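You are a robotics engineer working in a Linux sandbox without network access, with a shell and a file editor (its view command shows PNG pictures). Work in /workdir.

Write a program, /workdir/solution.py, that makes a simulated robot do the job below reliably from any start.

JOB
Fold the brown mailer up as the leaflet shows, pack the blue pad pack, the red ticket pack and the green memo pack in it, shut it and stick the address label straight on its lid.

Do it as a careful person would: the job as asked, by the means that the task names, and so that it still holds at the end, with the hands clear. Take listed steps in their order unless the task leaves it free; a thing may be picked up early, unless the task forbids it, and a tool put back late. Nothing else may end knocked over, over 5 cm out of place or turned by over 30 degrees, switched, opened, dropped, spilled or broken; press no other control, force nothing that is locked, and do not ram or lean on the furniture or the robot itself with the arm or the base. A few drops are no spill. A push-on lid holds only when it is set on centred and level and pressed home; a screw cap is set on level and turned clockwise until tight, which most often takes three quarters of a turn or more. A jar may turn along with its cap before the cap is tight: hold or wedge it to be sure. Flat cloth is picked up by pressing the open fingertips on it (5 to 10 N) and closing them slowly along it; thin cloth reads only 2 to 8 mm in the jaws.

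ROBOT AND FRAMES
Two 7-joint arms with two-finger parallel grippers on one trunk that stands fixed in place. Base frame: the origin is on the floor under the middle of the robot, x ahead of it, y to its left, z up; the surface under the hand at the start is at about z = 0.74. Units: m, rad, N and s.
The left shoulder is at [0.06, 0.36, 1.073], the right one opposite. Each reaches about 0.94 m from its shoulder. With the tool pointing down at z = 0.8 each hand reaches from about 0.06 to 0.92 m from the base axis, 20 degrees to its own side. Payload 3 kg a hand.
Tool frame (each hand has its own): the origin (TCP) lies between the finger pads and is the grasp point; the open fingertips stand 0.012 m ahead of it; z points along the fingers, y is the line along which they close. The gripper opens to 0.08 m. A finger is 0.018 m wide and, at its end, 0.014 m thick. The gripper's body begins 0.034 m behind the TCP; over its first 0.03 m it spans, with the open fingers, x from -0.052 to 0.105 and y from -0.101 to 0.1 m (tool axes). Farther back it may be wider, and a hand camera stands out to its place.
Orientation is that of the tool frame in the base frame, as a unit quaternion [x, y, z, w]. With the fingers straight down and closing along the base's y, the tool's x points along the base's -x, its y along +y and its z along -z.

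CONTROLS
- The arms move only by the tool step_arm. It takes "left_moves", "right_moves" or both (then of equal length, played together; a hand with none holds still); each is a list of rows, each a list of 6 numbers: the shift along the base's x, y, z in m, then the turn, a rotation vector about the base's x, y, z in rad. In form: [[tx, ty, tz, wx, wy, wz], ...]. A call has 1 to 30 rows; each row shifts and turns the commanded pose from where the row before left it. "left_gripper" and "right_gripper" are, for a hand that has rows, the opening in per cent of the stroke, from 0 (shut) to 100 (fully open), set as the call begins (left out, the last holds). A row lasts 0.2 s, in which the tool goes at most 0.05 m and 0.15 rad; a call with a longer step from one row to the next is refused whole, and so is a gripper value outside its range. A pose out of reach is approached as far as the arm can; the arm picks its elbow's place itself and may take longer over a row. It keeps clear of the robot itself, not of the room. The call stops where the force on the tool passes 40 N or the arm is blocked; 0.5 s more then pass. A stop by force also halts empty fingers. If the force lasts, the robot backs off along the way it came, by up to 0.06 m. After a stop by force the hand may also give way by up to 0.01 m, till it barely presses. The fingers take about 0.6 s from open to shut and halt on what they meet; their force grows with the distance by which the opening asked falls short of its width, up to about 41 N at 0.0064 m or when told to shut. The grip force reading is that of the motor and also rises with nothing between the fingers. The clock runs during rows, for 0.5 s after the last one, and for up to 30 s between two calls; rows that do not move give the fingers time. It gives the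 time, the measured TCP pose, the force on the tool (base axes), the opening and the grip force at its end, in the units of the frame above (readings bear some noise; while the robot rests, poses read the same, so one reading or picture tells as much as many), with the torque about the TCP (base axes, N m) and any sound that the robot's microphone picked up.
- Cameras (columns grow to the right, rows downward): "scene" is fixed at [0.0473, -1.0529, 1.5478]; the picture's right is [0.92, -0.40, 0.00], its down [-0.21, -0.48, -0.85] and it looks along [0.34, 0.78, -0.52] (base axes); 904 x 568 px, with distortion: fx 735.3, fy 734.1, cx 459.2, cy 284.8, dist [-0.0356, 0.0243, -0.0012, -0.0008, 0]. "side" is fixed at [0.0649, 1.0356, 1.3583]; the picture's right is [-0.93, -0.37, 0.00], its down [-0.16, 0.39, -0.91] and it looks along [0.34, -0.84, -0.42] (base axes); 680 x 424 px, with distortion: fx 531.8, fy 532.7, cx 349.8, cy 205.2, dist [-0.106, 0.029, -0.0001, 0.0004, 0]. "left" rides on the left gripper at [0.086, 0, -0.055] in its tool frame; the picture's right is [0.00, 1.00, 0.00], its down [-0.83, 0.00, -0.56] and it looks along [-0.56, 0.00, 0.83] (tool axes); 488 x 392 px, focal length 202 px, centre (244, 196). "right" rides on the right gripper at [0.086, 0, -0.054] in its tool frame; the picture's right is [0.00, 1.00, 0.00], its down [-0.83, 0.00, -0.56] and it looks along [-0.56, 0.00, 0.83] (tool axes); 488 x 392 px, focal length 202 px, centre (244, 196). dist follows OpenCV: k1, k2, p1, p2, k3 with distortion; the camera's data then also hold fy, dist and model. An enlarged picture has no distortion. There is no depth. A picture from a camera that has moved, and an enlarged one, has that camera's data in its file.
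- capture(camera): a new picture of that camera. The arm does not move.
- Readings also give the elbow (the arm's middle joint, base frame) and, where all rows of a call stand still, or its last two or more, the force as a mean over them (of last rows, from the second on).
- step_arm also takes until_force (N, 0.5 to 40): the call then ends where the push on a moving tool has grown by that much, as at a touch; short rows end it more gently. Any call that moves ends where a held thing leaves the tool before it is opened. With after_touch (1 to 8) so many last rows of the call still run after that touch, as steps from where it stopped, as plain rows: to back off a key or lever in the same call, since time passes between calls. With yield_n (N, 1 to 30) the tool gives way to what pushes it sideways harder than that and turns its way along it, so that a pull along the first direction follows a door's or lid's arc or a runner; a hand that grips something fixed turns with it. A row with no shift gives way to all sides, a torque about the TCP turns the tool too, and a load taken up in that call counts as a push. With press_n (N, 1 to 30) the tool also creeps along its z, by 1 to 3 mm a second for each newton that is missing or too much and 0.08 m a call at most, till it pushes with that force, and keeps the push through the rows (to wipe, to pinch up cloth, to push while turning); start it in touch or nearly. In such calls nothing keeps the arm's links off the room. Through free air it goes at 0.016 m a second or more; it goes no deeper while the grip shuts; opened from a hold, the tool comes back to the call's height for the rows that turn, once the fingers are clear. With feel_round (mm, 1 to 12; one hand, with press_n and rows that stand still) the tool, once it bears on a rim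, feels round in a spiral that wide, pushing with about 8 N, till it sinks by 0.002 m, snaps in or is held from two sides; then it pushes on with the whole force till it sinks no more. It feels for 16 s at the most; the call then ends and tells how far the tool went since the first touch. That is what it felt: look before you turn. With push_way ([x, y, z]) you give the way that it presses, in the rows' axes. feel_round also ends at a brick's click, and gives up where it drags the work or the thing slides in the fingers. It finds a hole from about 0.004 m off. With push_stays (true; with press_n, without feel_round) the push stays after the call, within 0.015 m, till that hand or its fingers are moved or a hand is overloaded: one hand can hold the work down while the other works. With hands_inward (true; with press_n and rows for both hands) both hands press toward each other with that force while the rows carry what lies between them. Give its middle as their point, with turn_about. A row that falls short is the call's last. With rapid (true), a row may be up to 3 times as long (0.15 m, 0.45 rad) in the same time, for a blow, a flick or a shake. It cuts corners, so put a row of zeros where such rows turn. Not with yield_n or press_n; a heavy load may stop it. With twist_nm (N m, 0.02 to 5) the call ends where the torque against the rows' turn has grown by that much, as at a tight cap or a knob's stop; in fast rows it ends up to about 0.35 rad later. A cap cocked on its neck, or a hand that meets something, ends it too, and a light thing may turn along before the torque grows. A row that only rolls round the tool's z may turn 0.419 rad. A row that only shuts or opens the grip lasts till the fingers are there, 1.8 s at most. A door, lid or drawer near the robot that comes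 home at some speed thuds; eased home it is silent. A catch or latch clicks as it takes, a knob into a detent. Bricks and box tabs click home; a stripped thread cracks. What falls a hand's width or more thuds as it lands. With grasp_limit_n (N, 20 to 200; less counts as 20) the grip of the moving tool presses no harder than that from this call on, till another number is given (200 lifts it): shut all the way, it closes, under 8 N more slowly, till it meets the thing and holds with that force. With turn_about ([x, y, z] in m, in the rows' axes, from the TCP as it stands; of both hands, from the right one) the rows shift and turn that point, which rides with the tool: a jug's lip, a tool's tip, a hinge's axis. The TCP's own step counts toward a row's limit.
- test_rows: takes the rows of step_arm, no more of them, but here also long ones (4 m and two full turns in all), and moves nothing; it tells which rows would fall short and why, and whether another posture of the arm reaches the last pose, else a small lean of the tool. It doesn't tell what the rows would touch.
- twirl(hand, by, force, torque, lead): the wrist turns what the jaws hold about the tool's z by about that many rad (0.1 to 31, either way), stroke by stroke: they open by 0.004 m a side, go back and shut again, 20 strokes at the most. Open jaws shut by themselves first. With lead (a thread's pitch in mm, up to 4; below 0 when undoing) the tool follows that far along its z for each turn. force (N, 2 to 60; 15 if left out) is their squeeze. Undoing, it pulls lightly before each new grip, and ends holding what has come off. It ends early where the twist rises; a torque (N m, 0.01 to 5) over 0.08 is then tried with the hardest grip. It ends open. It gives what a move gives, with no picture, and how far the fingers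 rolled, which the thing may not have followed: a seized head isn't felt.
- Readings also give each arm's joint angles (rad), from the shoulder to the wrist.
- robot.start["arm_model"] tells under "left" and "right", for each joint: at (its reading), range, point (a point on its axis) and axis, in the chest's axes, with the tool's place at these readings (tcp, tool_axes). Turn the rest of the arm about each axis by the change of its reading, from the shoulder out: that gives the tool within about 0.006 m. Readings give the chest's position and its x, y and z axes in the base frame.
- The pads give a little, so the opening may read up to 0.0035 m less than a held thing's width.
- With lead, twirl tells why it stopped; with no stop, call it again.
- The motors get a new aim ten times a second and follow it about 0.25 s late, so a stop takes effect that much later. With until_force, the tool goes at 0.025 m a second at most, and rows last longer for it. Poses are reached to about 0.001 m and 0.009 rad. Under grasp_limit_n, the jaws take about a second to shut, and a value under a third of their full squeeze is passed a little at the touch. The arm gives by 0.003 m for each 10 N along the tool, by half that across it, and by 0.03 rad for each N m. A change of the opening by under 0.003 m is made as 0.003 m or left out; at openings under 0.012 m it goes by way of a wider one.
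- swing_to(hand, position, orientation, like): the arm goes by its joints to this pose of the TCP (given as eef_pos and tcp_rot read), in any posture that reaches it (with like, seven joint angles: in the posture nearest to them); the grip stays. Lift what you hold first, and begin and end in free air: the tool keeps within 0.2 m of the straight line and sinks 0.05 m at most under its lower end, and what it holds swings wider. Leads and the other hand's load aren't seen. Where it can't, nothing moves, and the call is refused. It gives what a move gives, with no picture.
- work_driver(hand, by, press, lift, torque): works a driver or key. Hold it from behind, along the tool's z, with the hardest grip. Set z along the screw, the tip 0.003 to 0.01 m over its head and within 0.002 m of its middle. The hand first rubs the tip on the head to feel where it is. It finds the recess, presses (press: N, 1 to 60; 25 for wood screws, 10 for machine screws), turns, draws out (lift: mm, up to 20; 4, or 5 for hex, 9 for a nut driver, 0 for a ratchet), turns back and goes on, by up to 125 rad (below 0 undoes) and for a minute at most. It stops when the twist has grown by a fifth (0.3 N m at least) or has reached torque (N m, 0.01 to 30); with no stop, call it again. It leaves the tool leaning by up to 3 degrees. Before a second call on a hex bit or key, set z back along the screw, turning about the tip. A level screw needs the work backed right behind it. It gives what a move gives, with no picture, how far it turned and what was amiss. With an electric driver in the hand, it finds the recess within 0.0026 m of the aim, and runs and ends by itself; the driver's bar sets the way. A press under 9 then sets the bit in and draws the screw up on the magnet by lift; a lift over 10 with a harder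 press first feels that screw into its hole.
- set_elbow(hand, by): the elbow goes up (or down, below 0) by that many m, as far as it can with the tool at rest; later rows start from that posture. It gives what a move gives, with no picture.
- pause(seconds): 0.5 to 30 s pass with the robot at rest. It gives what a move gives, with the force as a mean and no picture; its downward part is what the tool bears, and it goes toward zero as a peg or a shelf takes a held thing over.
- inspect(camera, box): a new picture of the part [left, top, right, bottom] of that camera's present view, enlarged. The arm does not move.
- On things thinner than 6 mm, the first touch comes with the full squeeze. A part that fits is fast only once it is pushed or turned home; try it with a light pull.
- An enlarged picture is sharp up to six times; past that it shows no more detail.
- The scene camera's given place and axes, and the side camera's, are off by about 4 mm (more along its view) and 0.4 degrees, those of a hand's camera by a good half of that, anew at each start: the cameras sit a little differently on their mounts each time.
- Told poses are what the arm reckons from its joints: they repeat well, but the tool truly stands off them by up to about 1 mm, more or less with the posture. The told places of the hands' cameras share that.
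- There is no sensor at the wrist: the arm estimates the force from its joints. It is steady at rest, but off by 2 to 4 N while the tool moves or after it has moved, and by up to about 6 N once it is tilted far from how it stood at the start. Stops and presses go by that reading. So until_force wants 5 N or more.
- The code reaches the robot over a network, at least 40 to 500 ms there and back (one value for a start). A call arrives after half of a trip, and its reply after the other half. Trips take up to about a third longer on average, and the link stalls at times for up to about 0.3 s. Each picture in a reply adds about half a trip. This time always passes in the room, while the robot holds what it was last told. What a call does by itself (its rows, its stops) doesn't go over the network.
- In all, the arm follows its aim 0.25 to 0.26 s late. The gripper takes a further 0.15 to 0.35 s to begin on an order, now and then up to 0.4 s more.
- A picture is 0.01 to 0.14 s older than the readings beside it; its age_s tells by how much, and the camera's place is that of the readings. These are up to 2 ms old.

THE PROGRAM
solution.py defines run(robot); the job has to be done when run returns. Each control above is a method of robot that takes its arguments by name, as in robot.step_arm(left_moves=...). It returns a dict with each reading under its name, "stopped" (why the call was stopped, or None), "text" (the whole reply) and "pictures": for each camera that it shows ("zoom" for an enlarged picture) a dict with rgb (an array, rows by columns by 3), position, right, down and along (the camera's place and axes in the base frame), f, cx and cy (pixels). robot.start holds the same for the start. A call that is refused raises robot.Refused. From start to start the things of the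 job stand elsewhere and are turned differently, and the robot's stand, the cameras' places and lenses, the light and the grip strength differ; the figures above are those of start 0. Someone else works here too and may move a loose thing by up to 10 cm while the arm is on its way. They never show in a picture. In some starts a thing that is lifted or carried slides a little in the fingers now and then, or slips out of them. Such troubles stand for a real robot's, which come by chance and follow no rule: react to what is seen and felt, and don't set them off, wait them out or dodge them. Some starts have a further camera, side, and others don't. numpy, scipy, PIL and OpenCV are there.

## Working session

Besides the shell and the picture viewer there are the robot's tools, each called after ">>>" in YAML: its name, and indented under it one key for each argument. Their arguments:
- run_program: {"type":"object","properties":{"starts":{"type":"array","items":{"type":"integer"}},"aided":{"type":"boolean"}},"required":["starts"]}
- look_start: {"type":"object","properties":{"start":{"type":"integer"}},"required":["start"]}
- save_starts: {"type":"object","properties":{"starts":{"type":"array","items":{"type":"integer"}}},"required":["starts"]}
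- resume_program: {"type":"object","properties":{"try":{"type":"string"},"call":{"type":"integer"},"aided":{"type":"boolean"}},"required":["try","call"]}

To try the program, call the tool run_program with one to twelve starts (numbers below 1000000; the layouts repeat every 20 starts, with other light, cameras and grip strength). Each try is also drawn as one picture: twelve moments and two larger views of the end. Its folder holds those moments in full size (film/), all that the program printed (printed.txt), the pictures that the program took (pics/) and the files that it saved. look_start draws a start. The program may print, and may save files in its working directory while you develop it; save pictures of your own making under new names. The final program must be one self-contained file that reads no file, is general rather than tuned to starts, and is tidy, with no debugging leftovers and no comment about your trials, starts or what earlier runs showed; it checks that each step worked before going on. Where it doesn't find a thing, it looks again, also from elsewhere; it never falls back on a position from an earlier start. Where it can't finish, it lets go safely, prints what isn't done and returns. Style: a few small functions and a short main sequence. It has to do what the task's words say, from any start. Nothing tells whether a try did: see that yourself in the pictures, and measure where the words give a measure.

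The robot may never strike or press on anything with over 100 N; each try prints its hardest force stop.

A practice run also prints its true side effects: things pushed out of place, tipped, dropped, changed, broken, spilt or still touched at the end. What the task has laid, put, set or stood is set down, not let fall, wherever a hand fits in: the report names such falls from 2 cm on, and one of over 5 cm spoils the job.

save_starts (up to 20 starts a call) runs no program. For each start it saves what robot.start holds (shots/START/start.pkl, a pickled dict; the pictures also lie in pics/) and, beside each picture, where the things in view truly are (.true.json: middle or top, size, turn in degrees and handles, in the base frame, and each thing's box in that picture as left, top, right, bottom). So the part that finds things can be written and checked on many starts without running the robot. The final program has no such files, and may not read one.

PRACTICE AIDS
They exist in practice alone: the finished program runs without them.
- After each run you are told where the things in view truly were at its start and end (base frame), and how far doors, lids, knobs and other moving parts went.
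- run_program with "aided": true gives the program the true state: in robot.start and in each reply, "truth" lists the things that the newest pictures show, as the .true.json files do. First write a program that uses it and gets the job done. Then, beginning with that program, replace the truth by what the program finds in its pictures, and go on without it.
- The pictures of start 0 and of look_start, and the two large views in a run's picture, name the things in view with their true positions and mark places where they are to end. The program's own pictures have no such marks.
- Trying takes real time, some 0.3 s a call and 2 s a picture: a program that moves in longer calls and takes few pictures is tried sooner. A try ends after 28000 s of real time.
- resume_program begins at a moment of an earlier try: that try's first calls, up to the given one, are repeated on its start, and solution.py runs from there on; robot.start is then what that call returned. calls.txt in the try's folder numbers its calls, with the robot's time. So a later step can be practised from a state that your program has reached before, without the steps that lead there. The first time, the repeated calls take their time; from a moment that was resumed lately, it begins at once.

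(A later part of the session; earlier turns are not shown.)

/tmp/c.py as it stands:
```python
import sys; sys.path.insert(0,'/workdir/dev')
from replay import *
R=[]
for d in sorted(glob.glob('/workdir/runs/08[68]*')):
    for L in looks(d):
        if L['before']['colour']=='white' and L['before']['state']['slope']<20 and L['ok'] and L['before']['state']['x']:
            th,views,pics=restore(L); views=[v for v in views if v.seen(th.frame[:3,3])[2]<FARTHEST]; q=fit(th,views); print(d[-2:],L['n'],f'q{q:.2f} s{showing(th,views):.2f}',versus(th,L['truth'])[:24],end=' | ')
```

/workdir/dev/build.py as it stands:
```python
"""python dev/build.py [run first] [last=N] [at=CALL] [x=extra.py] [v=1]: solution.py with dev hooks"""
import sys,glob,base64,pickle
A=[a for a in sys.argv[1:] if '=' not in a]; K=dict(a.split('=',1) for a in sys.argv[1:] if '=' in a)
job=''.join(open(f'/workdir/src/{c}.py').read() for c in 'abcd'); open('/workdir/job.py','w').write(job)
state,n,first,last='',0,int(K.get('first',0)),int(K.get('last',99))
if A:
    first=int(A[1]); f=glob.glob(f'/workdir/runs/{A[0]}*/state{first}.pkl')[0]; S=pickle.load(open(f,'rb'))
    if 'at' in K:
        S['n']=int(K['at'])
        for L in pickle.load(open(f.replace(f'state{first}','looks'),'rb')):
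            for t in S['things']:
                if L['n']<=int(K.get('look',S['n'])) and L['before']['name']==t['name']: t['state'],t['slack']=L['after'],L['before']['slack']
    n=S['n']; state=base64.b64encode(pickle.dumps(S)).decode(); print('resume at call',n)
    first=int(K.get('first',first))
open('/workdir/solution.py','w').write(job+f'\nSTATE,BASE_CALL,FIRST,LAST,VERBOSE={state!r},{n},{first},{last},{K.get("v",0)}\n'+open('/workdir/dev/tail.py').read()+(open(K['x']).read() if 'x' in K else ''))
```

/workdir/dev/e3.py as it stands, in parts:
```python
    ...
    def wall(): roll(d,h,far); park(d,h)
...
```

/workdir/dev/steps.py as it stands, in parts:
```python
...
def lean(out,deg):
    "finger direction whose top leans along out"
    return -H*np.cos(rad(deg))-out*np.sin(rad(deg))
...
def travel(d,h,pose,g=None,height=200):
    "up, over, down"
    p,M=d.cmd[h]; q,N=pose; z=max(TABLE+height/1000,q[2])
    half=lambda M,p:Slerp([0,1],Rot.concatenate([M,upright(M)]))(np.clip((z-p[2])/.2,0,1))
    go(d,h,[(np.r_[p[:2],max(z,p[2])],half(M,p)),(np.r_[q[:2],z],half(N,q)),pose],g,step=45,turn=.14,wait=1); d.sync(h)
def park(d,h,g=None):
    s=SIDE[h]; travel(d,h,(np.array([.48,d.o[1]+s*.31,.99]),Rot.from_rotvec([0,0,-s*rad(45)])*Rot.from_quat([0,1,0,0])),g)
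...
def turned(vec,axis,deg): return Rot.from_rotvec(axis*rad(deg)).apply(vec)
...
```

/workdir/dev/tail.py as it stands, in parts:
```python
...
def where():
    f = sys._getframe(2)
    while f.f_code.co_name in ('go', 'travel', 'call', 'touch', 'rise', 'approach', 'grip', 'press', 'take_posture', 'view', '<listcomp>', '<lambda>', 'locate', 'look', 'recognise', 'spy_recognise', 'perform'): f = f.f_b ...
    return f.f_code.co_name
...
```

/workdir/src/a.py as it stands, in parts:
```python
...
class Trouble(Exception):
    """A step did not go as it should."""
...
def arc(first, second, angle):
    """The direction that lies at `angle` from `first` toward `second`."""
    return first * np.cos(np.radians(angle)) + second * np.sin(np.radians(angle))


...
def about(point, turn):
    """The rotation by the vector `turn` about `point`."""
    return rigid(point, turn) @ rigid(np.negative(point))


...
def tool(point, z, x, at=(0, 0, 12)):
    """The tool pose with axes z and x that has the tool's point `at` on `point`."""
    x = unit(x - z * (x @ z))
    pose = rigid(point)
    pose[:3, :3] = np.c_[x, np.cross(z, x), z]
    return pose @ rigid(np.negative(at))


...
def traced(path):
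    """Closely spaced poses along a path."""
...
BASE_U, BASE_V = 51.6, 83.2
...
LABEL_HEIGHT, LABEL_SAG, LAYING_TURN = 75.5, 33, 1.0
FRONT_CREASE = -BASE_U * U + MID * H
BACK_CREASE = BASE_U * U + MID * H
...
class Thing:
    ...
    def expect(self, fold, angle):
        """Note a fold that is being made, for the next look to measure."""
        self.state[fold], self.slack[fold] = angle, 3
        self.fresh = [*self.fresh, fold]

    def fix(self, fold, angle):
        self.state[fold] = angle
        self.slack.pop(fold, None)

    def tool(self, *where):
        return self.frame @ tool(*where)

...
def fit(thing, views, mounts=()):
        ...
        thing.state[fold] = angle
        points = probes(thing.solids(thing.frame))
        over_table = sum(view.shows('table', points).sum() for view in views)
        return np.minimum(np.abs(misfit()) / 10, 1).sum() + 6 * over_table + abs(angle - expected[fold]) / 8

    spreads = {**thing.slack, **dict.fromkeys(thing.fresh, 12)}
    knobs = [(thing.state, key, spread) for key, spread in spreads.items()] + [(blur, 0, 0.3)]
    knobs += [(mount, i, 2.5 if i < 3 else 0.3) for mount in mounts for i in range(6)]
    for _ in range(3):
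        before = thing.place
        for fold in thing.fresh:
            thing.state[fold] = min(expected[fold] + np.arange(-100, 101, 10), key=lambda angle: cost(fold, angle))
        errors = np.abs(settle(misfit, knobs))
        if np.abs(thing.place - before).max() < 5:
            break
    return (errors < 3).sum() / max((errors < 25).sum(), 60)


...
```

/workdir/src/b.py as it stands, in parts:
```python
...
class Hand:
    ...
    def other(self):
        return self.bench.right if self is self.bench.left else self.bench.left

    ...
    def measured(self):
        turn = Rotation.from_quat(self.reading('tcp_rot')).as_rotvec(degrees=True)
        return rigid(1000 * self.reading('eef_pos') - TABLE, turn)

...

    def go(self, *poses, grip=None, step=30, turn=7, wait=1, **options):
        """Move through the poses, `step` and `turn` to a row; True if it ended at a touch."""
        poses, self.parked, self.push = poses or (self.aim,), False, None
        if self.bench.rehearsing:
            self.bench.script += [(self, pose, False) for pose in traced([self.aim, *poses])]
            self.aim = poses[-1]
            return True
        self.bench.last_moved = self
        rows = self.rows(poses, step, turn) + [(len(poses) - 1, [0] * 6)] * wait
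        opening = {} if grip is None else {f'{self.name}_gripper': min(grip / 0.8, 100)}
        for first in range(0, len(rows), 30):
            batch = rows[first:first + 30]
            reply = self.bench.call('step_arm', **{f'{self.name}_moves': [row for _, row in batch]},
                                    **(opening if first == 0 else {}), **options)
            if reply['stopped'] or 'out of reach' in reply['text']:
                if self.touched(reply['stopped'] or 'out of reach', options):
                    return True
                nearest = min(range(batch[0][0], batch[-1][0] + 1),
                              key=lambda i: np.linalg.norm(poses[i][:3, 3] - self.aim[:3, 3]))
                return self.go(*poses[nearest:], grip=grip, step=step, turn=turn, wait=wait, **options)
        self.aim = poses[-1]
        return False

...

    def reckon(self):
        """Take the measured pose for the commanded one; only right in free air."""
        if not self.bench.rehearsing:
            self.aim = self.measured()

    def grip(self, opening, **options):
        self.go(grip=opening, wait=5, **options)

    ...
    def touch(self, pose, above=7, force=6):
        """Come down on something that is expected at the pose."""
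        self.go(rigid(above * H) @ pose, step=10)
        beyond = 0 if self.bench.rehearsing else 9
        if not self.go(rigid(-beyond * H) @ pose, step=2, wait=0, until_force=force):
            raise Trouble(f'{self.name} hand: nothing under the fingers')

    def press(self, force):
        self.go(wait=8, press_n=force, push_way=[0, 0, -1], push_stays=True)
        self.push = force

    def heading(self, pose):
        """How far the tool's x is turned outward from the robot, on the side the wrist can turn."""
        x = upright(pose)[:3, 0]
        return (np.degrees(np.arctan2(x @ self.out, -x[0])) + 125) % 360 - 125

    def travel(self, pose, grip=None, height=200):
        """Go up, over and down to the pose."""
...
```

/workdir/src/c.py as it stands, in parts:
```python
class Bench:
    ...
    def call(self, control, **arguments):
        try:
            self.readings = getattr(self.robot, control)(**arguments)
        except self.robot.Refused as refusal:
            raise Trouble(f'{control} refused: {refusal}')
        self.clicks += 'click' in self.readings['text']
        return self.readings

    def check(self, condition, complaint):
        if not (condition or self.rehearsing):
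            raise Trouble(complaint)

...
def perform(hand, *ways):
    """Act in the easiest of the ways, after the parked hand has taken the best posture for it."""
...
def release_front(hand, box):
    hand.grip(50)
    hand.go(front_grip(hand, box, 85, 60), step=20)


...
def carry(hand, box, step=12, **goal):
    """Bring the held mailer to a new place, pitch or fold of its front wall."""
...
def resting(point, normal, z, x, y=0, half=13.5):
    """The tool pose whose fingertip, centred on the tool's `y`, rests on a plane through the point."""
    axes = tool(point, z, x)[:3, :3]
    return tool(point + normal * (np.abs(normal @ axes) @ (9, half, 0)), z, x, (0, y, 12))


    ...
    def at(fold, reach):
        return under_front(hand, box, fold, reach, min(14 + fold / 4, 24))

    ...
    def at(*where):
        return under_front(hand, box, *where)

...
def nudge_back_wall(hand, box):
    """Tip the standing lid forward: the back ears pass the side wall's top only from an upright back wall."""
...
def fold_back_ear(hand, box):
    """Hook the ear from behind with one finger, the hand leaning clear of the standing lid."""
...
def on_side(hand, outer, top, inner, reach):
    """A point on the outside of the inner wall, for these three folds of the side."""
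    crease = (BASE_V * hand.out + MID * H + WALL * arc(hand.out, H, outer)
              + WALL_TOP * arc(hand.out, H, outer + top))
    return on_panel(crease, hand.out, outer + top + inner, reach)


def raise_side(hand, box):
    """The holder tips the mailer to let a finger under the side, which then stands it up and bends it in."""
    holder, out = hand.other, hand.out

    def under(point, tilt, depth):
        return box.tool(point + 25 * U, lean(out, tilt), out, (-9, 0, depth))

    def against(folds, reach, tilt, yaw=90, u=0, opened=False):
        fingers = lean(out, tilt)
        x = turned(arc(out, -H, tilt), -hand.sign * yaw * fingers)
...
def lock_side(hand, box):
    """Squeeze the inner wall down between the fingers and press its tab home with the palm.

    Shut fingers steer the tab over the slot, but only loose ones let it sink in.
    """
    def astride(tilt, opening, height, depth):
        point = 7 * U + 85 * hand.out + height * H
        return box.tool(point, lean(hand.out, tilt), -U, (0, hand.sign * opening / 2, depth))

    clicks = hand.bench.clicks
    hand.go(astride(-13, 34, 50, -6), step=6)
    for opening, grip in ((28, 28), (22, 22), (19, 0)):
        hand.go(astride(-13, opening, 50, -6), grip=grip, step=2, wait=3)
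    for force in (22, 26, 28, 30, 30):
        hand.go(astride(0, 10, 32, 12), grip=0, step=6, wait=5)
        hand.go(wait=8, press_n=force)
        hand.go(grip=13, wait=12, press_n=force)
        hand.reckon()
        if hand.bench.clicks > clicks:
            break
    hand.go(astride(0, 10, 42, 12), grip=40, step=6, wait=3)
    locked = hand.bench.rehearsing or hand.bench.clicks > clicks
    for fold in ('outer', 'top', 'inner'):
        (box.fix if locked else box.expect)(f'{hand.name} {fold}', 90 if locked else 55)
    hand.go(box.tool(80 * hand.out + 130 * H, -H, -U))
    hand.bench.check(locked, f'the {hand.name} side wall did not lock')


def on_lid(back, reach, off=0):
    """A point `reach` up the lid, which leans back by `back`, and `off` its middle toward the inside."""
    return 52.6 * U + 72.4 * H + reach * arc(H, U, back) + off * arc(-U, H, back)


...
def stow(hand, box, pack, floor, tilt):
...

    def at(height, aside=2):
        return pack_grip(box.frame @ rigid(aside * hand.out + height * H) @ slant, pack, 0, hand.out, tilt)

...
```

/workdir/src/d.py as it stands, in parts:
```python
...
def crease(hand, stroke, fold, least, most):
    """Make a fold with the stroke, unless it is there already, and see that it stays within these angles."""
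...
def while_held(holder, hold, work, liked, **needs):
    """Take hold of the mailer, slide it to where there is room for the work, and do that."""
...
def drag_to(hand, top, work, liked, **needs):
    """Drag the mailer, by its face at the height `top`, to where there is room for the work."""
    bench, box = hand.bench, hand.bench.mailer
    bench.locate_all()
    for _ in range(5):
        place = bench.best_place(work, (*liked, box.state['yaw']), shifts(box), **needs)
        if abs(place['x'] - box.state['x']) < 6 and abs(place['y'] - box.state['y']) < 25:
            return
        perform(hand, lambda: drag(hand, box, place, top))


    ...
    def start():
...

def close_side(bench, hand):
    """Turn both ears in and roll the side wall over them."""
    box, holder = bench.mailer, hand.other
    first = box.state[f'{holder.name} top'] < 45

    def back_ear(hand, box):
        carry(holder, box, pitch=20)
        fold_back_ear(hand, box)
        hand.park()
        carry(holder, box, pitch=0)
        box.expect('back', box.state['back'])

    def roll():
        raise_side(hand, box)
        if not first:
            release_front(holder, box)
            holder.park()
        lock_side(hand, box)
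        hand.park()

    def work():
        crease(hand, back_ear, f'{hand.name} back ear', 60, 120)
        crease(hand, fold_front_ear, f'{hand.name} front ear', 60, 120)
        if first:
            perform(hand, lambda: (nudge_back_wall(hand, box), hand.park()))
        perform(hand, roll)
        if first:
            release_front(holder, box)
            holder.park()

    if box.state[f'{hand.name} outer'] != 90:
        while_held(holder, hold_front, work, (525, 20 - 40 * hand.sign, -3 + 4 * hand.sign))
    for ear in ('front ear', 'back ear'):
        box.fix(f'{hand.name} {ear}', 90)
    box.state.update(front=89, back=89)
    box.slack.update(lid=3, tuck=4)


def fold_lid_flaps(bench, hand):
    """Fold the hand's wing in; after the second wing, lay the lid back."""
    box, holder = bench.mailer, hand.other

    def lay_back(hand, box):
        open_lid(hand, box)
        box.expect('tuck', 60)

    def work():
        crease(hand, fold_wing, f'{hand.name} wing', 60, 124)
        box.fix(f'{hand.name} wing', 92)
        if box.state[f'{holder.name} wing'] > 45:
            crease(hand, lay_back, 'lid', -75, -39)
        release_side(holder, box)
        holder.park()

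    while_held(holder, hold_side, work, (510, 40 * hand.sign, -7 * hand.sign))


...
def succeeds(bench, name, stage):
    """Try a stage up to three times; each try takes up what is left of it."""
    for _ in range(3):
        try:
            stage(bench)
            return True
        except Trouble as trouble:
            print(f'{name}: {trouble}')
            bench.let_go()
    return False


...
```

```bash
cd /workdir && export OMP_NUM_THREADS=1 OPENBLAS_NUM_THREADS=1 && python - <<'E'
import sys,re; sys.path.insert(0,'dev'); from sub import sub
s=open('src/b.py').read()
i,j=s.index("    def go(self, *poses"),s.index("    def reckon(self):")
s=s[:i]+'''    def play(self, poses, grip, step, turn, wait, options):
        """Send the rows; returns why they were stopped, if they were, and the poses that are left."""
        rows = self.rows(poses, step, turn) + [(len(poses) - 1, [0] * 6)] * wait
        opening = {} if grip is None else {f'{self.name}_gripper': min(grip / 0.8, 100)}
        self.bench.last_moved = self
        for first in range(0, len(rows), 30):
            batch = rows[first:first + 30]
            reply = self.bench.call('step_arm', **{f'{self.name}_moves': [row for _, row in batch]},
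                                    **(opening if first == 0 else {}), **options)
            if reply['stopped'] or 'out of reach' in reply['text']:
                self.aim = self.measured()
                nearest = min(range(batch[0][0], batch[-1][0] + 1),
                              key=lambda i: np.linalg.norm(poses[i][:3, 3] - self.aim[:3, 3]))
                return reply['stopped'] or 'out of reach', poses[nearest:]
        self.aim = poses[-1]
        return None, ()

    def go(self, *poses, grip=None, step=30, turn=7, wait=1, **options):
        """Move through the poses, `step` and `turn` to a row; True if it ended at a touch.

        It goes on where card leaves the fingers, and after one jolt to a slow or to a resting hand.
        """
        poses, self.parked, self.push = poses or (self.aim,), False, None
        if self.bench.rehearsing:
            self.bench.script += [(self, pose, False) for pose in traced([self.aim, *poses])]
            self.aim = poses[-1]
            return True
        jolts = 0
        while True:
            why, poses = self.play(poses, grip, step, turn, wait, options)
            if not why:
                return False
            jolt, own = 'passed its limit' in why, f'({self.other.name} hand)' not in why
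            jolts += jolt
            if jolt:
                self.other.renew_push()
            if own and ('press_n' in options or 'as much as was asked' in why or (jolt and 'until_force' in options)):
                return True
            if not ('left the tool' in why or (jolt and jolts == 1 and (step <= 15 or not own))):
                self.bench.last_moved = self
                raise Trouble(f'{self.name} hand: {why}')

'''+s[j:]
open('src/b.py','w').write(s)
sub('b',"self.go(grip=opening, wait=5, **options)","self.go(grip=opening, step=10, wait=5, **options)")
sub('b',"""        self.push = force
""","""        self.push = force

    def renew_push(self):
        \"\"\"Press again after a stop by force, which ends a lasting push.\"\"\"
        if self.push:
            self.aim = self.measured()
            self.press(self.push)
""")
sub('c',"def at(height, aside=2):","def at(height, aside=3.5):")
sub('c',"""    hand.go(astride(0, 10, 42, 12), grip=40, step=6, wait=3)
    locked = hand.bench.rehearsing or hand.bench.clicks > clicks
    for fold in ('outer', 'top', 'inner'):
        (box.fix if locked else box.expect)(f'{hand.name} {fold}', 90 if locked else 55)
""","""    locked = hand.bench.rehearsing or hand.bench.clicks > clicks
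    for fold in ('outer', 'top', 'inner'):
        (box.fix if locked else box.expect)(f'{hand.name} {fold}', 90 if locked else 55)
    hand.go(astride(0, 10, 42, 12), step=6, wait=0)
    hand.grip(40)
""")
sub('d',"up to three times","up to five times")
sub('d',"""    for _ in range(3):
        try:
            stage(bench)""","""    for _ in range(5):
        try:
            stage(bench)""")
s=open('dev/tail.py').read()
s=s.replace("('go', 'travel',","('go', 'play', 'travel',")
open('dev/tail.py','w').write(s)
E
python dev/build.py 090_start35 5 last=6; grep -h -c . runs/090_*/log.txt | tr '\n' ' '; grep -h " F \[" runs/090_*/log.txt | grep -v lock_side | cut -c1-70 | awk '{print $2,$3}' | sort | uniq -c; grep -h " touch \[" runs/090_start38/log.txt | cut -c1-140 | head -30; grep -h "stopped" runs/090_start3[48]/log.txt | cut -c1-220
```

```text
resume at call 210
183 151 153 149 94 153 141 156       2 let_go right
      5 peel right
   #63 drag touch [2, 2] 
   #76 pin touch [2, 3] 
   #80 lift_front_wall touch [13, 2] 
   #93 pin touch [2, 3] 
   #125 pin touch [1, 2] 
   #139 pin touch [3, 2] 
   #367 pin_rim touch [2, 3] 
   #424 pin_rim touch [5, 2] 
   #476 tack_label touch [3, 3] 
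   #479 tack_label touch [3, 3] 
   #482 tack_label touch [2, 3] 
   #495 smooth_label touch [3, 2] 
   #498 smooth_label touch [2, 2] 
   #501 smooth_label touch [3, 2] 
   #505 smooth_label touch [3, 2] 
   #508 smooth_label touch [3, 3] 
   #511 smooth_label touch [3, 2] 
   #515 smooth_label touch [3, 2] 
   #518 smooth_label touch [3, 2] 
   #521 smooth_label touch [4, 2] 
   #48 drag touch [2, 2] stopped in row 6 (left hand): the force on the tool changed by as much as was asked; the commanded p
   #197 lock_side stopped in row 4 (left hand): the held thing left the tool; the commanded pose is now the  []
   #206 lock_side stopped in row 3 (left hand): the force on the tool passed its limit at 41 N (the readings ['heard: click']
   #285 lock_side stopped in row 3 (right hand): the force on the tool passed its limit at 45 N (the reading ['heard: click']
```

```bash
cd /workdir && export OMP_NUM_THREADS=1 OPENBLAS_NUM_THREADS=1 && python - <<'E'
import sys,re; sys.path.insert(0,'dev'); from sub import sub
sub('c',"""    hand.go(astride(0, 10, 42, 12), step=6, wait=0)
    hand.grip(40)
""","""    hand.go(astride(0, 10, 42, 12), grip=40, step=6, wait=3)
""")
E
grep " F \[" runs/090_*/log.txt runs/088_*/log.txt | grep peel | cut -c6-90; cat > dev/e.py <<'E'
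_lock = lock_side
def lock_side(hand, box):
    """first lock is spoiled: no presses"""
    if hand.bench.rehearsing or getattr(hand, 'spoiled', 0): return _lock(hand, box)
    hand.spoiled = 1; go = hand.go
    def lazy(*a, **o):
        if 'press_n' in o or o.get('grip') == 0 and o.get('wait') == 5: return False
        return go(*a, **o)
    hand.go = lazy
    try: _lock(hand, box)
    finally: del hand.go
E
python dev/build.py 090_start35 4 last=6 x=dev/e.py v=1
```

```text
090_start28/log.txt:   #569 peel right F [-1.2 -0.8 17.4]
090_start31/log.txt:   #481 peel right F [-2.1  2.9 16. ]
090_start32/log.txt:   #485 peel right F [-4.8  0.3 16.2]
090_start34/log.txt:   #467 peel right F [-2.7 -1.3 16.1]
090_start36/log.txt:   #469 peel right F [-0.1 -2.  19.2]
088_start22/log.txt:   #510 peel right F [-5.  -2.9 16. ]
088_start23/log.txt:   #430 peel right F [ 2.5  0.6 20.4]
088_start25/log.txt:   #456 peel right F [-4.  -3.9 21. ]
088_start47/log.txt:   #482 peel right F [-1.1  1.4 16.6]
resume at call 145
```

>>> resume_program:
  try: "090_start35"
  call: 145
  aided: true

```text
start 35: the program ran to its end; ended at 835 s after 199 calls; force stops 8, the hardest at 50 N; side effects: none; picture: runs/091_start35/film.png
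truly, at the start (base frame, m): brown mailer middle [0.445, -0.061, 0.741], turned -69.0 degrees; blue pad pack middle [0.685, 0.262, 0.748], turned -55.0 degrees; brown mailer inside top [0.449, -0.059, 0.743], turned -69.0 degrees; red ticket pack middle [0.642, 0.143, 0.748], turned -6.0 degrees; green memo pack middle [0.424, 0.239, 0.748], turned 132.0 degrees; address label middle [0.626, -0.341, 0.816], turned -85.0 degrees; brown mailer left lid wing middle [0.571, 0.092, 0.741], turned to 0.0 degrees (shut 90.0, open 0.0); brown mailer left inner wall middle [0.376, 0.122, 0.741], turned to -0.0 degrees (shut 90.0, open 0.0); brown mailer left back ear middle [0.489, 0.066, 0.741], turned to 0.0 degrees (shut 90.0, open 0.0); brown mailer right inner wall middle [0.515, -0.243, 0.741], turned to -0.0 degrees (shut 90.0, open 0.0); brown mailer left wall top middle [0.389, 0.087, 0.741], turned to -0.0 degrees (shut 90.0, open 0.0); label feeder middle [0.679, -0.336, 0.777], turned -85.0 degrees; brown mailer right wall top middle [0.502, -0.208, 0.741], turned to -0.0 degrees (shut 90.0, open 0.0); brown mailer right outer wall middle [0.488, -0.172, 0.741], turned to -0.0 degrees (shut 90.0, open 0.0); brown mailer left outer wall middle [0.403, 0.051, 0.741], turned to -0.0 degrees (shut 90.0, open 0.0); brown mailer right back ear middle [0.562, -0.126, 0.741], turned to 0.0 degrees (shut 90.0, open 0.0)
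truly, at the end (base frame, m): brown mailer middle [0.526, -0.023, 0.742], turned -91.0 degrees; blue pad pack middle [0.685, 0.262, 0.748], turned -55.0 degrees; brown mailer inside top [0.53, -0.023, 0.743], turned -91.0 degrees; red ticket pack middle [0.54, 0.301, 0.748], turned -1.0 degrees; green memo pack middle [0.42, 0.301, 0.748], turned -180.0 degrees; address label middle [0.626, -0.341, 0.816], turned -85.0 degrees; brown mailer left inner wall middle [0.528, 0.082, 0.826], turned to 23.4 degrees (shut 90.0, open 0.0); brown mailer right lid wing middle [0.595, -0.123, 0.86], turned to 0.0 degrees (shut 90.0, open 0.0); brown mailer left wall top middle [0.528, 0.107, 0.797], turned to 62.0 degrees (shut 90.0, open 0.0); brown mailer left lid wing middle [0.599, 0.074, 0.86], turned to -0.2 degrees (shut 90.0, open 0.0); brown mailer right inner wall middle [0.522, -0.219, 0.742], turned to 0.3 degrees (shut 90.0, open 0.0); brown mailer right front ear middle [0.468, -0.125, 0.775], turned to -0.8 degrees (shut 90.0, open 0.0); brown mailer right wall top middle [0.523, -0.181, 0.742], turned to 0.3 degrees (shut 90.0, open 0.0); brown mailer left outer wall middle [0.528, 0.084, 0.768], turned to 47.7 degrees (shut 90.0, open 0.0); label feeder middle [0.679, -0.336, 0.777], turned -85.0 degrees; brown mailer left front ear middle [0.494, 0.058, 0.778], turned to 89.2 degrees (shut 90.0, open 0.0)
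truly, parts that move: brown mailer left lid wing turns from 90 (shut) to 0 (open) degrees: 0 at the start, -0.2 to 0.3 on the way, -0.2 at the end; brown mailer left inner wall turns from 90 (shut) to 0 (open) degrees: -0 at the start, -0 to 110 on the way, 23.4 at the end; brown mailer left back ear turns from 90 (shut) to 0 (open) degrees: 0 at the start, -19.2 to 151 on the way, 78.1 at the end; brown mailer right inner wall turns from 90 (shut) to 0 (open) degrees: -0 at the start, -0 to 0.7 on the way, 0.3 at the end; brown mailer left wall top turns from 90 (shut) to 0 (open) degrees: -0 at the start, -0 to 92.8 on the way, 62 at the end; brown mailer right wall top turns from 90 (shut) to 0 (open) degrees: -0 at the start, -0.4 to 1.6 on the way, 0.3 at the end; brown mailer right outer wall turns from 90 (shut) to 0 (open) degrees: -0 at the start, -0 to 2.8 on the way, -0 at the end; brown mailer left outer wall turns from 90 (shut) to 0 (open) degrees: -0 at the start, -0 to 90.3 on the way, 47.7 at the end
0.4 -0.7] linner=48/33 rbe=0/-7
 #255 605s action brown [522.5 -21.2  -0.9] q0.95 s0.75 err[ 0.5 -1.2 -0.9] rbe=0/-7
   #269 raise_side stopped in row 20 (left hand): the force on the tool passed its limit at 47 N (the reading []
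   #270 raise_side stopped in row 5 (left hand): the force on the tool passed its limit at 48 N (the readings []
close the left side: left hand: stopped in row 5 (left hand): the force on the tool passed its limit at 48 N (the readings are from after the stop); the commanded pose is
 #278 669s locate_all brown [525.7 -24.5  -1.6] q0.87 s0.79 err[ 0.7 -0.5 -0.6] tuck=0/10 ltop=54/58 linner=45/29 rbe=0/-7
 #278 669s locate_all blue [682.9 261.5 -55. ] q1.00 s0.75 err[-2.1 -0.5  0. ]
 #278 669s locate_all red [539.4 300.   -1.2] q1.00 s0.83 err[-0.6 -1.  -0.2]
 #278 669s locate_all green [419.7 301.1   0.4] q0.99 s0.67 err[-0.3  0.1  0.4]
  place [522. -20.   0.]
 #282 677s hold_front brown [525.6 -23.8  -1.7] q0.91 s0.71 err[ 0.6  0.2 -0.7] tuck=0/10 ltop=54/58 linner=44/29 rbe=0/-7
 #289 687s action brown [522.5 -20.9  -0.5] q0.93 s0.71 err[ 0.5 -1.9 -0.5] rbe=0/-7
   #303 raise_side stopped in row 20 (left hand): the force on the tool passed its limit at 48 N (the reading []
   #304 raise_side stopped in row 5 (left hand): the force on the tool passed its limit at 50 N (the readings []
close the left side: left hand: stopped in row 5 (left hand): the force on the tool passed its limit at 50 N (the readings are from after the stop); the commanded pose is
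 #312 752s locate_all brown [526.7 -23.9  -1.4] q0.89 s0.80 err[ 0.7 -0.9 -0.4] tuck=0/10 ltop=52/61 linner=42/24 rbe=0/-7
 #312 752s locate_all blue [683.  261.6 -54.9] q1.00 s0.75 err[-2.  -0.4  0.1]
 #312 752s locate_all red [539.7 300.3  -1.2] q0.99 s0.75 err[-0.3 -0.7 -0.2]
 #312 752s locate_all green [420.2 301.9   1.2] q0.99 s0.67 err[0.2 0.9 1.2]
  place [522. -20.   0.]
 #316 760s hold_front brown [526.4 -23.4  -1.5] q0.93 s0.77 err[ 0.4 -0.4 -0.5] tuck=0/10 ltop=52/61 linner=42/24 rbe=0/-7
 #323 770s action brown [522.7 -22.   -0.7] q0.94 s0.75 err[-0.3 -2.  -0.7] rbe=0/-7
   #337 raise_side stopped in row 19 (left hand): the force on the tool passed its limit at 48 N (the reading []
   #338 raise_side stopped in row 4 (left hand): the force on the tool passed its limit at 50 N (the readings []
close the left side: left hand: stopped in row 4 (left hand): the force on the tool passed its limit at 50 N (the readings are from after the stop); the commanded pose is
NOT DONE
```

```bash
cd /workdir && export OMP_NUM_THREADS=1 OPENBLAS_NUM_THREADS=1 && grep -h "locate_all brown" runs/091_start35/log.txt | cut -c1-170 | head -3; python - <<'E'
import sys,re; sys.path.insert(0,'dev'); from sub import sub
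s=open('src/c.py').read()
i,j=s.index("def raise_side(hand, box):"),s.index("def lock_side(hand, box):")
s=s[:i]+'''def against_side(hand, box, folds, reach, tilt, yaw=90, u=0, opened=True):
    """A fingertip, or one of the open fingers, on the outside of the inner wall."""
    fingers = lean(hand.out, tilt)
    x = turned(arc(hand.out, -H, tilt), -hand.sign * yaw * fingers)
    finger = (-38.75 * hand.sign, 6.75) if opened else ()
    normal = arc(hand.out, H, sum(folds) - 90)
    return box.frame @ resting(on_side(hand, *folds, reach) + u * U, normal, fingers, x, *finger)


def raise_side(hand, box):
    """The holder tips the mailer to let a finger under the flat side, which then stands it up."""
    holder, out, against = hand.other, hand.out, partial(against_side, hand, box)

    def under(point, tilt, depth):
        return box.tool(point + 25 * U, lean(out, tilt), out, (-9, 0, depth))

    level, far = holder.aim, BASE_V if box.state[f'{holder.name} top'] > 45 else 230
    tip = about(-far * out, hand.sign * np.degrees(28 / (230 + far)) * U)
    hand.travel(under(on_side(hand, 0, 0, 0, 90) + 28 * H, 20, -6), 0)
    holder.go(box.frame @ tip @ np.linalg.inv(box.frame) @ level, step=6, wait=2)
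    hand.go(under(on_side(hand, 0, 0, 0, 68) + 28 * H, 20, -6), under(on_side(hand, 7, 7, 6, 67), 24, -6), step=6)
    holder.go(level, step=4)
    hand.go(*[under(on_side(hand, outer, 7, 6, 67), 30, -6) for outer in range(12, 37, 6)],
            *[under(on_side(hand, outer, 7, 6, 67), 19 + 0.3 * outer, 0) for outer in range(42, 61, 6)], step=10)
    hand.go(against((70, 7, 6), 54, 28, 0, 20, opened=False),
            *[against((76, 7, 6), 52, 25, yaw, opened=False) for yaw in (20, 40, 60, 75, 90)], step=10)
    hand.go(against((76, 7, 6), 52, 25), wait=0)
    hand.grip(64)
    hand.go(*[against((outer, top, 9), 50, 25) for outer, top in ((84, 8), (90, 12), (90, 30), (90, 45))],
            step=8, wait=0)


def catch_side(hand, box):
    """Stand a side up again that has sprung half way back."""
    folds = np.array([box.state[f'{hand.name} {fold}'] for fold in SIDE_FOLDS])
    hand.travel(against_side(hand, box, folds - (20, 5, 5), 50, 25), 64)
    hand.go(*[against_side(hand, box, between, 50, 25) for between in np.linspace(folds, (90, 58, 9), 6)], step=8)


def bend_side(hand, box):
    """Bend the standing side over the ears, until the open fingers are astride it."""
    hand.go(against_side(hand, box, (90, 58, 9), 50, 25),
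            *[against_side(hand, box, (90, top, 10), 46, 20, u=7) for top in (70, 82, 92)], step=8)
    for top, inner, tilt in ((105, 12, 12), (108, 25, 5), (108, 38, -3)):
        point = on_side(hand, 90, top, inner, 40)
        opening = (85 - point @ hand.out) / np.cos(np.radians(tilt))
        hand.go(box.tool(point + 7 * U, lean(hand.out, tilt), -U, (0, -hand.sign * opening / 2, 12)), step=6)
        hand.grip(opening)


'''+s[j:]
open('src/c.py','w').write(s)
sub('c',"""    for fold in ('outer', 'top', 'inner'):
        (box.fix if locked else box.expect)(f'{hand.name} {fold}', 90 if locked else 55)
""","""    if locked:
        for fold in SIDE_FOLDS:
            box.fix(f'{hand.name} {fold}', 90)
""")
sub('a',"""        self.slack.pop(fold, None)
""","""        self.slack.pop(fold, None)
        self.fresh = [other for other in self.fresh if other != fold]
""")
sub('a',"""FRONT_CREASE = ""","""SIDE_FOLDS = {'outer': 52, 'top': 58, 'inner': 40}
FRONT_CREASE = """)
sub('d',"""        raise_side(hand, box)
        if not first:""","""        start = raise_side if box.state[f'{hand.name} outer'] < 25 else catch_side
        try:
            start(hand, box)
        finally:
            for fold, sprung_back in SIDE_FOLDS.items():
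                box.expect(f'{hand.name} {fold}', sprung_back)
        bend_side(hand, box)
        if not first:""")
E
python dev/build.py 090_start35 4 last=6 x=dev/e.py
```

```text
 #147 344s locate_all brown [470.3  11.2  14.9] q0.92 s0.93 err[ 0.3 -0.8 -0.1] lbe=0/-7
 #210 502s locate_all brown [522.1 -21.3  -0.1] q0.76 s0.80 err[ 0.1 -2.3 -0.1] tuck=0/9 louter=52/51 ltop=59/53 linner=50/57 rbe=0/-7
 #244 587s locate_all brown [525.3 -23.5  -1.5] q0.86 s0.77 err[ 0.3 -0.5 -0.5] tuck=0/10 linner=49/33 rbe=0/-7
resume at call 145
```

>>> resume_program:
  try: "090_start35"
  call: 145
  aided: true

```text
start 35: the program ran to its end; ended at 771 s after 175 calls; force stops 9, the hardest at 50 N; side effects: none; picture: runs/092_start35/film.png
truly, at the start (base frame, m): brown mailer middle [0.445, -0.061, 0.741], turned -69.0 degrees; blue pad pack middle [0.685, 0.262, 0.748], turned -55.0 degrees; brown mailer inside top [0.449, -0.059, 0.743], turned -69.0 degrees; red ticket pack middle [0.642, 0.143, 0.748], turned -6.0 degrees; green memo pack middle [0.424, 0.239, 0.748], turned 132.0 degrees; address label middle [0.626, -0.341, 0.816], turned -85.0 degrees; brown mailer left lid wing middle [0.571, 0.092, 0.741], turned to 0.0 degrees (shut 90.0, open 0.0); brown mailer left inner wall middle [0.376, 0.122, 0.741], turned to -0.0 degrees (shut 90.0, open 0.0); brown mailer left back ear middle [0.489, 0.066, 0.741], turned to 0.0 degrees (shut 90.0, open 0.0); brown mailer right inner wall middle [0.515, -0.243, 0.741], turned to -0.0 degrees (shut 90.0, open 0.0); brown mailer left wall top middle [0.389, 0.087, 0.741], turned to -0.0 degrees (shut 90.0, open 0.0); label feeder middle [0.679, -0.336, 0.777], turned -85.0 degrees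; brown mailer right wall top middle [0.502, -0.208, 0.741], turned to -0.0 degrees (shut 90.0, open 0.0); brown mailer right outer wall middle [0.488, -0.172, 0.741], turned to -0.0 degrees (shut 90.0, open 0.0); brown mailer left outer wall middle [0.403, 0.051, 0.741], turned to -0.0 degrees (shut 90.0, open 0.0); brown mailer right back ear middle [0.562, -0.126, 0.741], turned to 0.0 degrees (shut 90.0, open 0.0)
truly, at the end (base frame, m): brown mailer middle [0.526, -0.025, 0.741], turned -91.0 degrees; blue pad pack middle [0.685, 0.262, 0.748], turned -55.0 degrees; brown mailer inside top [0.53, -0.025, 0.743], turned -91.0 degrees; red ticket pack middle [0.54, 0.301, 0.748], turned -1.0 degrees; green memo pack middle [0.42, 0.301, 0.748], turned -180.0 degrees; address label middle [0.626, -0.341, 0.816], turned -85.0 degrees; brown mailer right lid wing middle [0.592, -0.124, 0.86], turned to 0.0 degrees (shut 90.0, open 0.0); brown mailer left inner wall middle [0.528, 0.077, 0.829], turned to 2.1 degrees (shut 90.0, open 0.0); brown mailer left wall top middle [0.529, 0.101, 0.799], turned to 76.8 degrees (shut 90.0, open 0.0); brown mailer left lid wing middle [0.596, 0.072, 0.86], turned to -0.3 degrees (shut 90.0, open 0.0); brown mailer right inner wall middle [0.522, -0.22, 0.741], turned to 0.3 degrees (shut 90.0, open 0.0); brown mailer right front ear middle [0.468, -0.126, 0.775], turned to -0.6 degrees (shut 90.0, open 0.0); brown mailer right wall top middle [0.523, -0.182, 0.742], turned to -0.3 degrees (shut 90.0, open 0.0); brown mailer left outer wall middle [0.528, 0.081, 0.769], turned to 50.9 degrees (shut 90.0, open 0.0); label feeder middle [0.679, -0.336, 0.777], turned -85.0 degrees; brown mailer left front ear middle [0.495,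 0.056, 0.778], turned to 89.5 degrees (shut 90.0, open 0.0)
truly, parts that move: brown mailer left lid wing turns from 90 (shut) to 0 (open) degrees: 0 at the start, -0.3 to 0.3 on the way, -0.3 at the end; brown mailer left inner wall turns from 90 (shut) to 0 (open) degrees: -0 at the start, -4.3 to 110.3 on the way, 2.1 at the end; brown mailer left back ear turns from 90 (shut) to 0 (open) degrees: 0 at the start, -7.2 to 150.4 on the way, 83.6 at the end; brown mailer right inner wall turns from 90 (shut) to 0 (open) degrees: -0 at the start, -0 to 0.3 on the way, 0.3 at the end; brown mailer left wall top turns from 90 (shut) to 0 (open) degrees: -0 at the start, -0 to 116.7 on the way, 76.8 at the end; brown mailer right wall top turns from 90 (shut) to 0 (open) degrees: -0 at the start, -0.3 to -0 on the way, -0.3 at the end; brown mailer right outer wall turns from 90 (shut) to 0 (open) degrees: -0 at the start, -0 to 2.8 on the way, 0 at the end; brown mailer left outer wall turns from 90 (shut) to 0 (open) degrees: -0 at the start, -0 to 90.4 on the way, 50.9 at the end
close the left side: the left side wall did not lock
   #227 catch_side stopped in row 6 (left hand): the force on the tool passed its limit at 47 N (the readings []
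   #229 bend_side stopped in row 7 (left hand): the force on the tool passed its limit at 44 N (the readings []
   #230 bend_side stopped in row 6 (left hand): the force on the tool passed its limit at 41 N (the readings []
close the left side: left hand: stopped in row 6 (left hand): the force on the tool passed its limit at 41 N (the readings are from after the stop); the commanded pose is
   #257 bend_side stopped in row 6 (left hand): the force on the tool passed its limit at 47 N (the readings []
   #258 bend_side stopped in row 5 (left hand): the force on the tool passed its limit at 49 N (the readings []
close the left side: left hand: stopped in row 5 (left hand): the force on the tool passed its limit at 49 N (the readings are from after the stop); the commanded pose is
   #285 bend_side stopped in row 7 (left hand): the force on the tool passed its limit at 50 N (the readings []
   #286 bend_side stopped in row 6 (left hand): the force on the tool passed its limit at 50 N (the readings []
close the left side: left hand: stopped in row 6 (left hand): the force on the tool passed its limit at 50 N (the readings are from after the stop); the commanded pose is
   #313 bend_side stopped in row 7 (left hand): the force on the tool passed its limit at 48 N (the readings []
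   #314 bend_side stopped in row 5 (left hand): the force on the tool passed its limit at 42 N (the readings []
close the left side: left hand: stopped in row 5 (left hand): the force on the tool passed its limit at 42 N (the readings are from after the stop); the commanded pose is
NOT DONE
```

View /workdir/runs/092_start35/film.png

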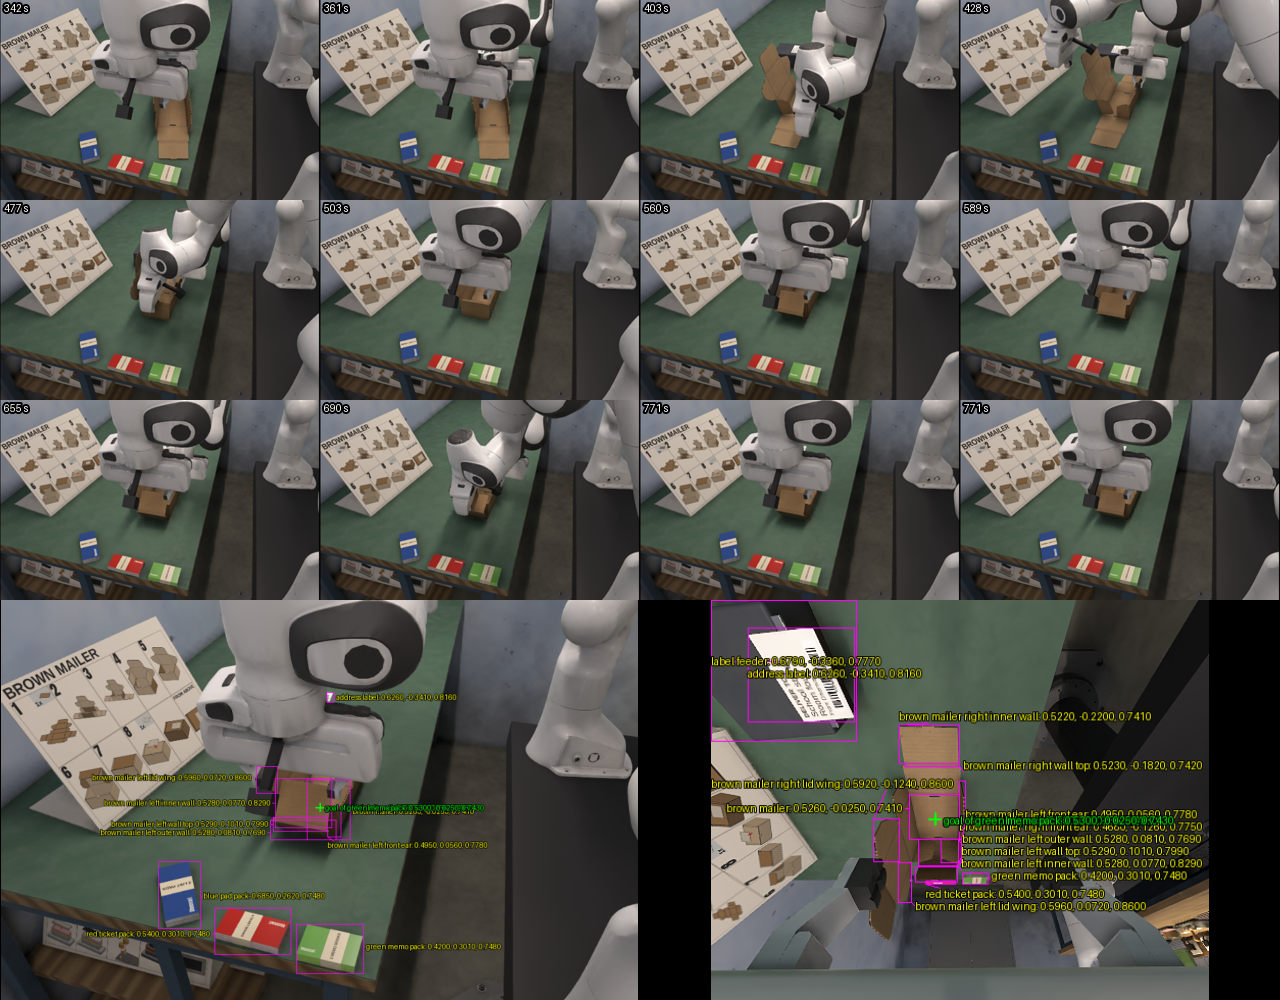

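```bash
cd /workdir && sed -n '/did not lock/,/#233/p' runs/092_start35/log.txt | grep -v " blue\| red\| green" | cut -c1-170 | head -20; sed -n '218,232p' runs/092_start35/calls.txt | tr '\n' ';'
```

```text
close the left side: the left side wall did not lock
 #210 503s locate_all brown [521.5 -21.4   0.1] q0.68 s0.70 err[-0.5 -1.4  0.1] back=77/83 tuck=0/9 louter=94/90 ltop=56/70 linner=40/109 rbe=0/-7
  place [522. -20.   0.]
 #213 510s hold_front brown [521.1 -20.9  -0. ] q0.85 s0.75 err[-0.9 -0.9 -0. ] tuck=0/9 ltop=56/70 linner=40/109 rbe=0/-7
 #220 520s action brown [521.9 -20.6  -0.7] q0.92 s0.71 err[-0.1 -1.6 -0.7] linner=40/108 rbe=0/-7
   #227 catch_side stopped in row 6 (left hand): the force on the tool passed its limit at 47 N (the readings []
   #229 bend_side stopped in row 7 (left hand): the force on the tool passed its limit at 44 N (the readings []
   #230 bend_side stopped in row 6 (left hand): the force on the tool passed its limit at 41 N (the readings []
close the left side: left hand: stopped in row 6 (left hand): the force on the tool passed its limit at 41 N (the readings are from after the stop); the commanded pose is
 #238 567s locate_all brown [527.1 -30.5  -2.2] q0.87 s0.80 err[ 0.1 -1.5 -0.2] tuck=0/10 louter=46 ltop=44/77 linner=42/5 rbe=0/-7
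  place [522. -20.   0.]
 #242 579s hold_front brown [526.7 -30.2  -2.2] q0.90 s0.73 err[-0.3 -1.2 -0.2] tuck=0/10 ltop=44/77 linner=41/5 rbe=0/-7
 #249 589s action brown [521.6 -19.3  -0.5] q0.92 s0.71 err[-0.4 -0.3 -0.5] rbe=0/-7
   #256 catch_side left F [-4.9  6.  16. ]
   #257 bend_side stopped in row 6 (left hand): the force on the tool passed its limit at 47 N (the readings []
   #258 bend_side stopped in row 5 (left hand): the force on the tool passed its limit at 49 N (the readings []
close the left side: left hand: stopped in row 5 (left hand): the force on the tool passed its limit at 49 N (the readings are from after the stop); the commanded pose is
 #266 637s locate_all brown [526.6 -24.4  -1.5] q0.88 s0.79 err[ 0.6 -1.4 -0.5] tuck=0/10 louter=52/51 ltop=47/77 linner=35/2 rbe=0/-7
  place [522. -20.   0.]
 #270 646s hold_front brown [525.6 -23.7  -1.6] q0.92 s0.75 err[-0.4 -0.7 -0.6] ltop=48/77 linner=35/2 rbe=0/-7
218 520.1 s step_arm;219 520.3 s capture;220 520.5 s capture;221 527.5 s step_arm;222 531.5 s step_arm;223 534.1 s step_arm;224 537.8 s step_arm;225 540.0 s swing_to;226 544.7 s step_arm;227 546.4 s step_arm;228 547.6 s step_arm;229 549.6 s step_arm;230 551.5 s step_arm;231 553.4 s step_arm;232 555.6 s step_arm;
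```

```bash
cd /workdir && export OMP_NUM_THREADS=1 OPENBLAS_NUM_THREADS=1 && python - <<'E'
import sys,re; sys.path.insert(0,'dev'); from sub import sub
s=open('src/c.py').read()
i,j=s.index("def catch_side(hand, box):"),s.index("def on_lid(")
s=s[:i]+'''def astride(hand, box, tilt, opening, height, depth):
    """One finger on each face of the side wall, the outer one against it."""
    point = 7 * U + 85 * hand.out + height * H
    return box.tool(point, lean(hand.out, tilt), -U, (0, hand.sign * opening / 2, depth))


def bend_side(hand, box):
    """Bend the standing side over the ears and squeeze the inner wall down between the fingers."""
    hand.go(*[against_side(hand, box, (outer, top, 9), 50, 25)
              for outer, top in ((84, 8), (90, 12), (90, 30), (90, 45), (90, 58))],
            *[against_side(hand, box, (90, top, 10), 46, 20, u=7) for top in (70, 82, 92)], step=8)
    for top, inner, tilt in ((105, 12, 12), (108, 25, 5), (108, 38, -3)):
        point = on_side(hand, 90, top, inner, 40)
        opening = (85 - point @ hand.out) / np.cos(np.radians(tilt))
        hand.go(box.tool(point + 7 * U, lean(hand.out, tilt), -U, (0, -hand.sign * opening / 2, 12)), step=6)
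        hand.grip(opening)
    hand.go(astride(hand, box, -13, 34, 50, -6), step=6)
    for opening, grip in ((28, 28), (22, 22), (19, 0)):
        hand.go(astride(hand, box, -13, opening, 50, -6), grip=grip, step=2, wait=3)


def straddle_side(hand, box):
    """Put the fingers back round a side wall that stands wedged but not locked."""
    hand.travel(astride(hand, box, 0, 10, 100, 12), 50)
    hand.go(astride(hand, box, 0, 10, 42, 12), step=8)
    hand.grip(0)


def lock_side(hand, box):
    """Press the inner wall's tab home with the palm, until it clicks.

    Shut fingers steer the tab over the slot, but only loose ones let it sink in.
    """
    clicks = hand.bench.clicks
    for force in (22, 26, 28, 30, 30):
        hand.go(astride(hand, box, 0, 10, 32, 12), grip=0, step=6, wait=5)
        hand.go(wait=8, press_n=force)
        hand.go(grip=13, wait=12, press_n=force)
        hand.reckon()
        if hand.bench.rehearsing or hand.bench.clicks > clicks:
            for fold in SIDE_FOLDS:
                box.fix(f'{hand.name} {fold}', 90)
            break
    hand.go(astride(hand, box, 0, 10, 42, 12), grip=40, step=6, wait=3)
    hand.go(box.tool(80 * hand.out + 130 * H, -H, -U))


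'''+s[j:]
open('src/c.py','w').write(s)
sub('c',"""    hand.grip(64)
    hand.go(*[against((outer, top, 9), 50, 25) for outer, top in ((84, 8), (90, 12), (90, 30), (90, 45))],
            step=8, wait=0)
""","""    hand.grip(64)
""")
sub('a',"SIDE_FOLDS = {'outer': 52, 'top': 58, 'inner': 40}","SIDE_FOLDS = 'outer', 'top', 'inner'")
s=open('src/d.py').read()
i,j=s.index("def close_side(bench, hand):"),s.index("def fold_lid_flaps(")
s=s[:i]+'''def close_side(bench, hand):
    """Turn both ears in and roll the side wall over them."""
    box, holder, outer = bench.mailer, hand.other, f'{hand.name} outer'
    first = box.state[f'{holder.name} top'] < 45

    def back_ear(hand, box):
        carry(holder, box, pitch=20)
        fold_back_ear(hand, box)
        hand.park()
        carry(holder, box, pitch=0)
        box.expect('back', box.state['back'])

    def leave():
        release_front(holder, box)
        holder.park()

    def roll():
        try:
            if box.state[outer] < 25:
                raise_side(hand, box)
                bend_side(hand, box)
            else:
                straddle_side(hand, box)
        finally:
            for fold in SIDE_FOLDS:
                box.expect(f'{hand.name} {fold}', 80)
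        if not first:
            leave()
        lock_side(hand, box)
        hand.park()
        bench.check(box.state[outer] == 90, f'the {hand.name} side wall did not lock')

    def work():
        bench.check(not 25 <= box.state[outer] < 78, f'the {hand.name} side wall has sprung back')
        crease(hand, back_ear, f'{hand.name} back ear', 60, 120)
        crease(hand, fold_front_ear, f'{hand.name} front ear', 60, 120)
        if first:
            perform(hand, lambda: (nudge_back_wall(hand, box), hand.park()))
        perform(hand, roll)
        if first:
            leave()

    if box.state[outer] != 90:
        while_held(holder, hold_front, work, (525, 20 - 40 * hand.sign, -3 + 4 * hand.sign))
    for ear in ('front ear', 'back ear'):
        box.fix(f'{hand.name} {ear}', 90)
    box.state.update(front=89, back=89)
    box.slack.update(lid=3, tuck=4)


'''+s[j:]
open('src/d.py','w').write(s)
E
python dev/build.py 090_start35 4 last=6 x=dev/e.py
```

```text
resume at call 145
```

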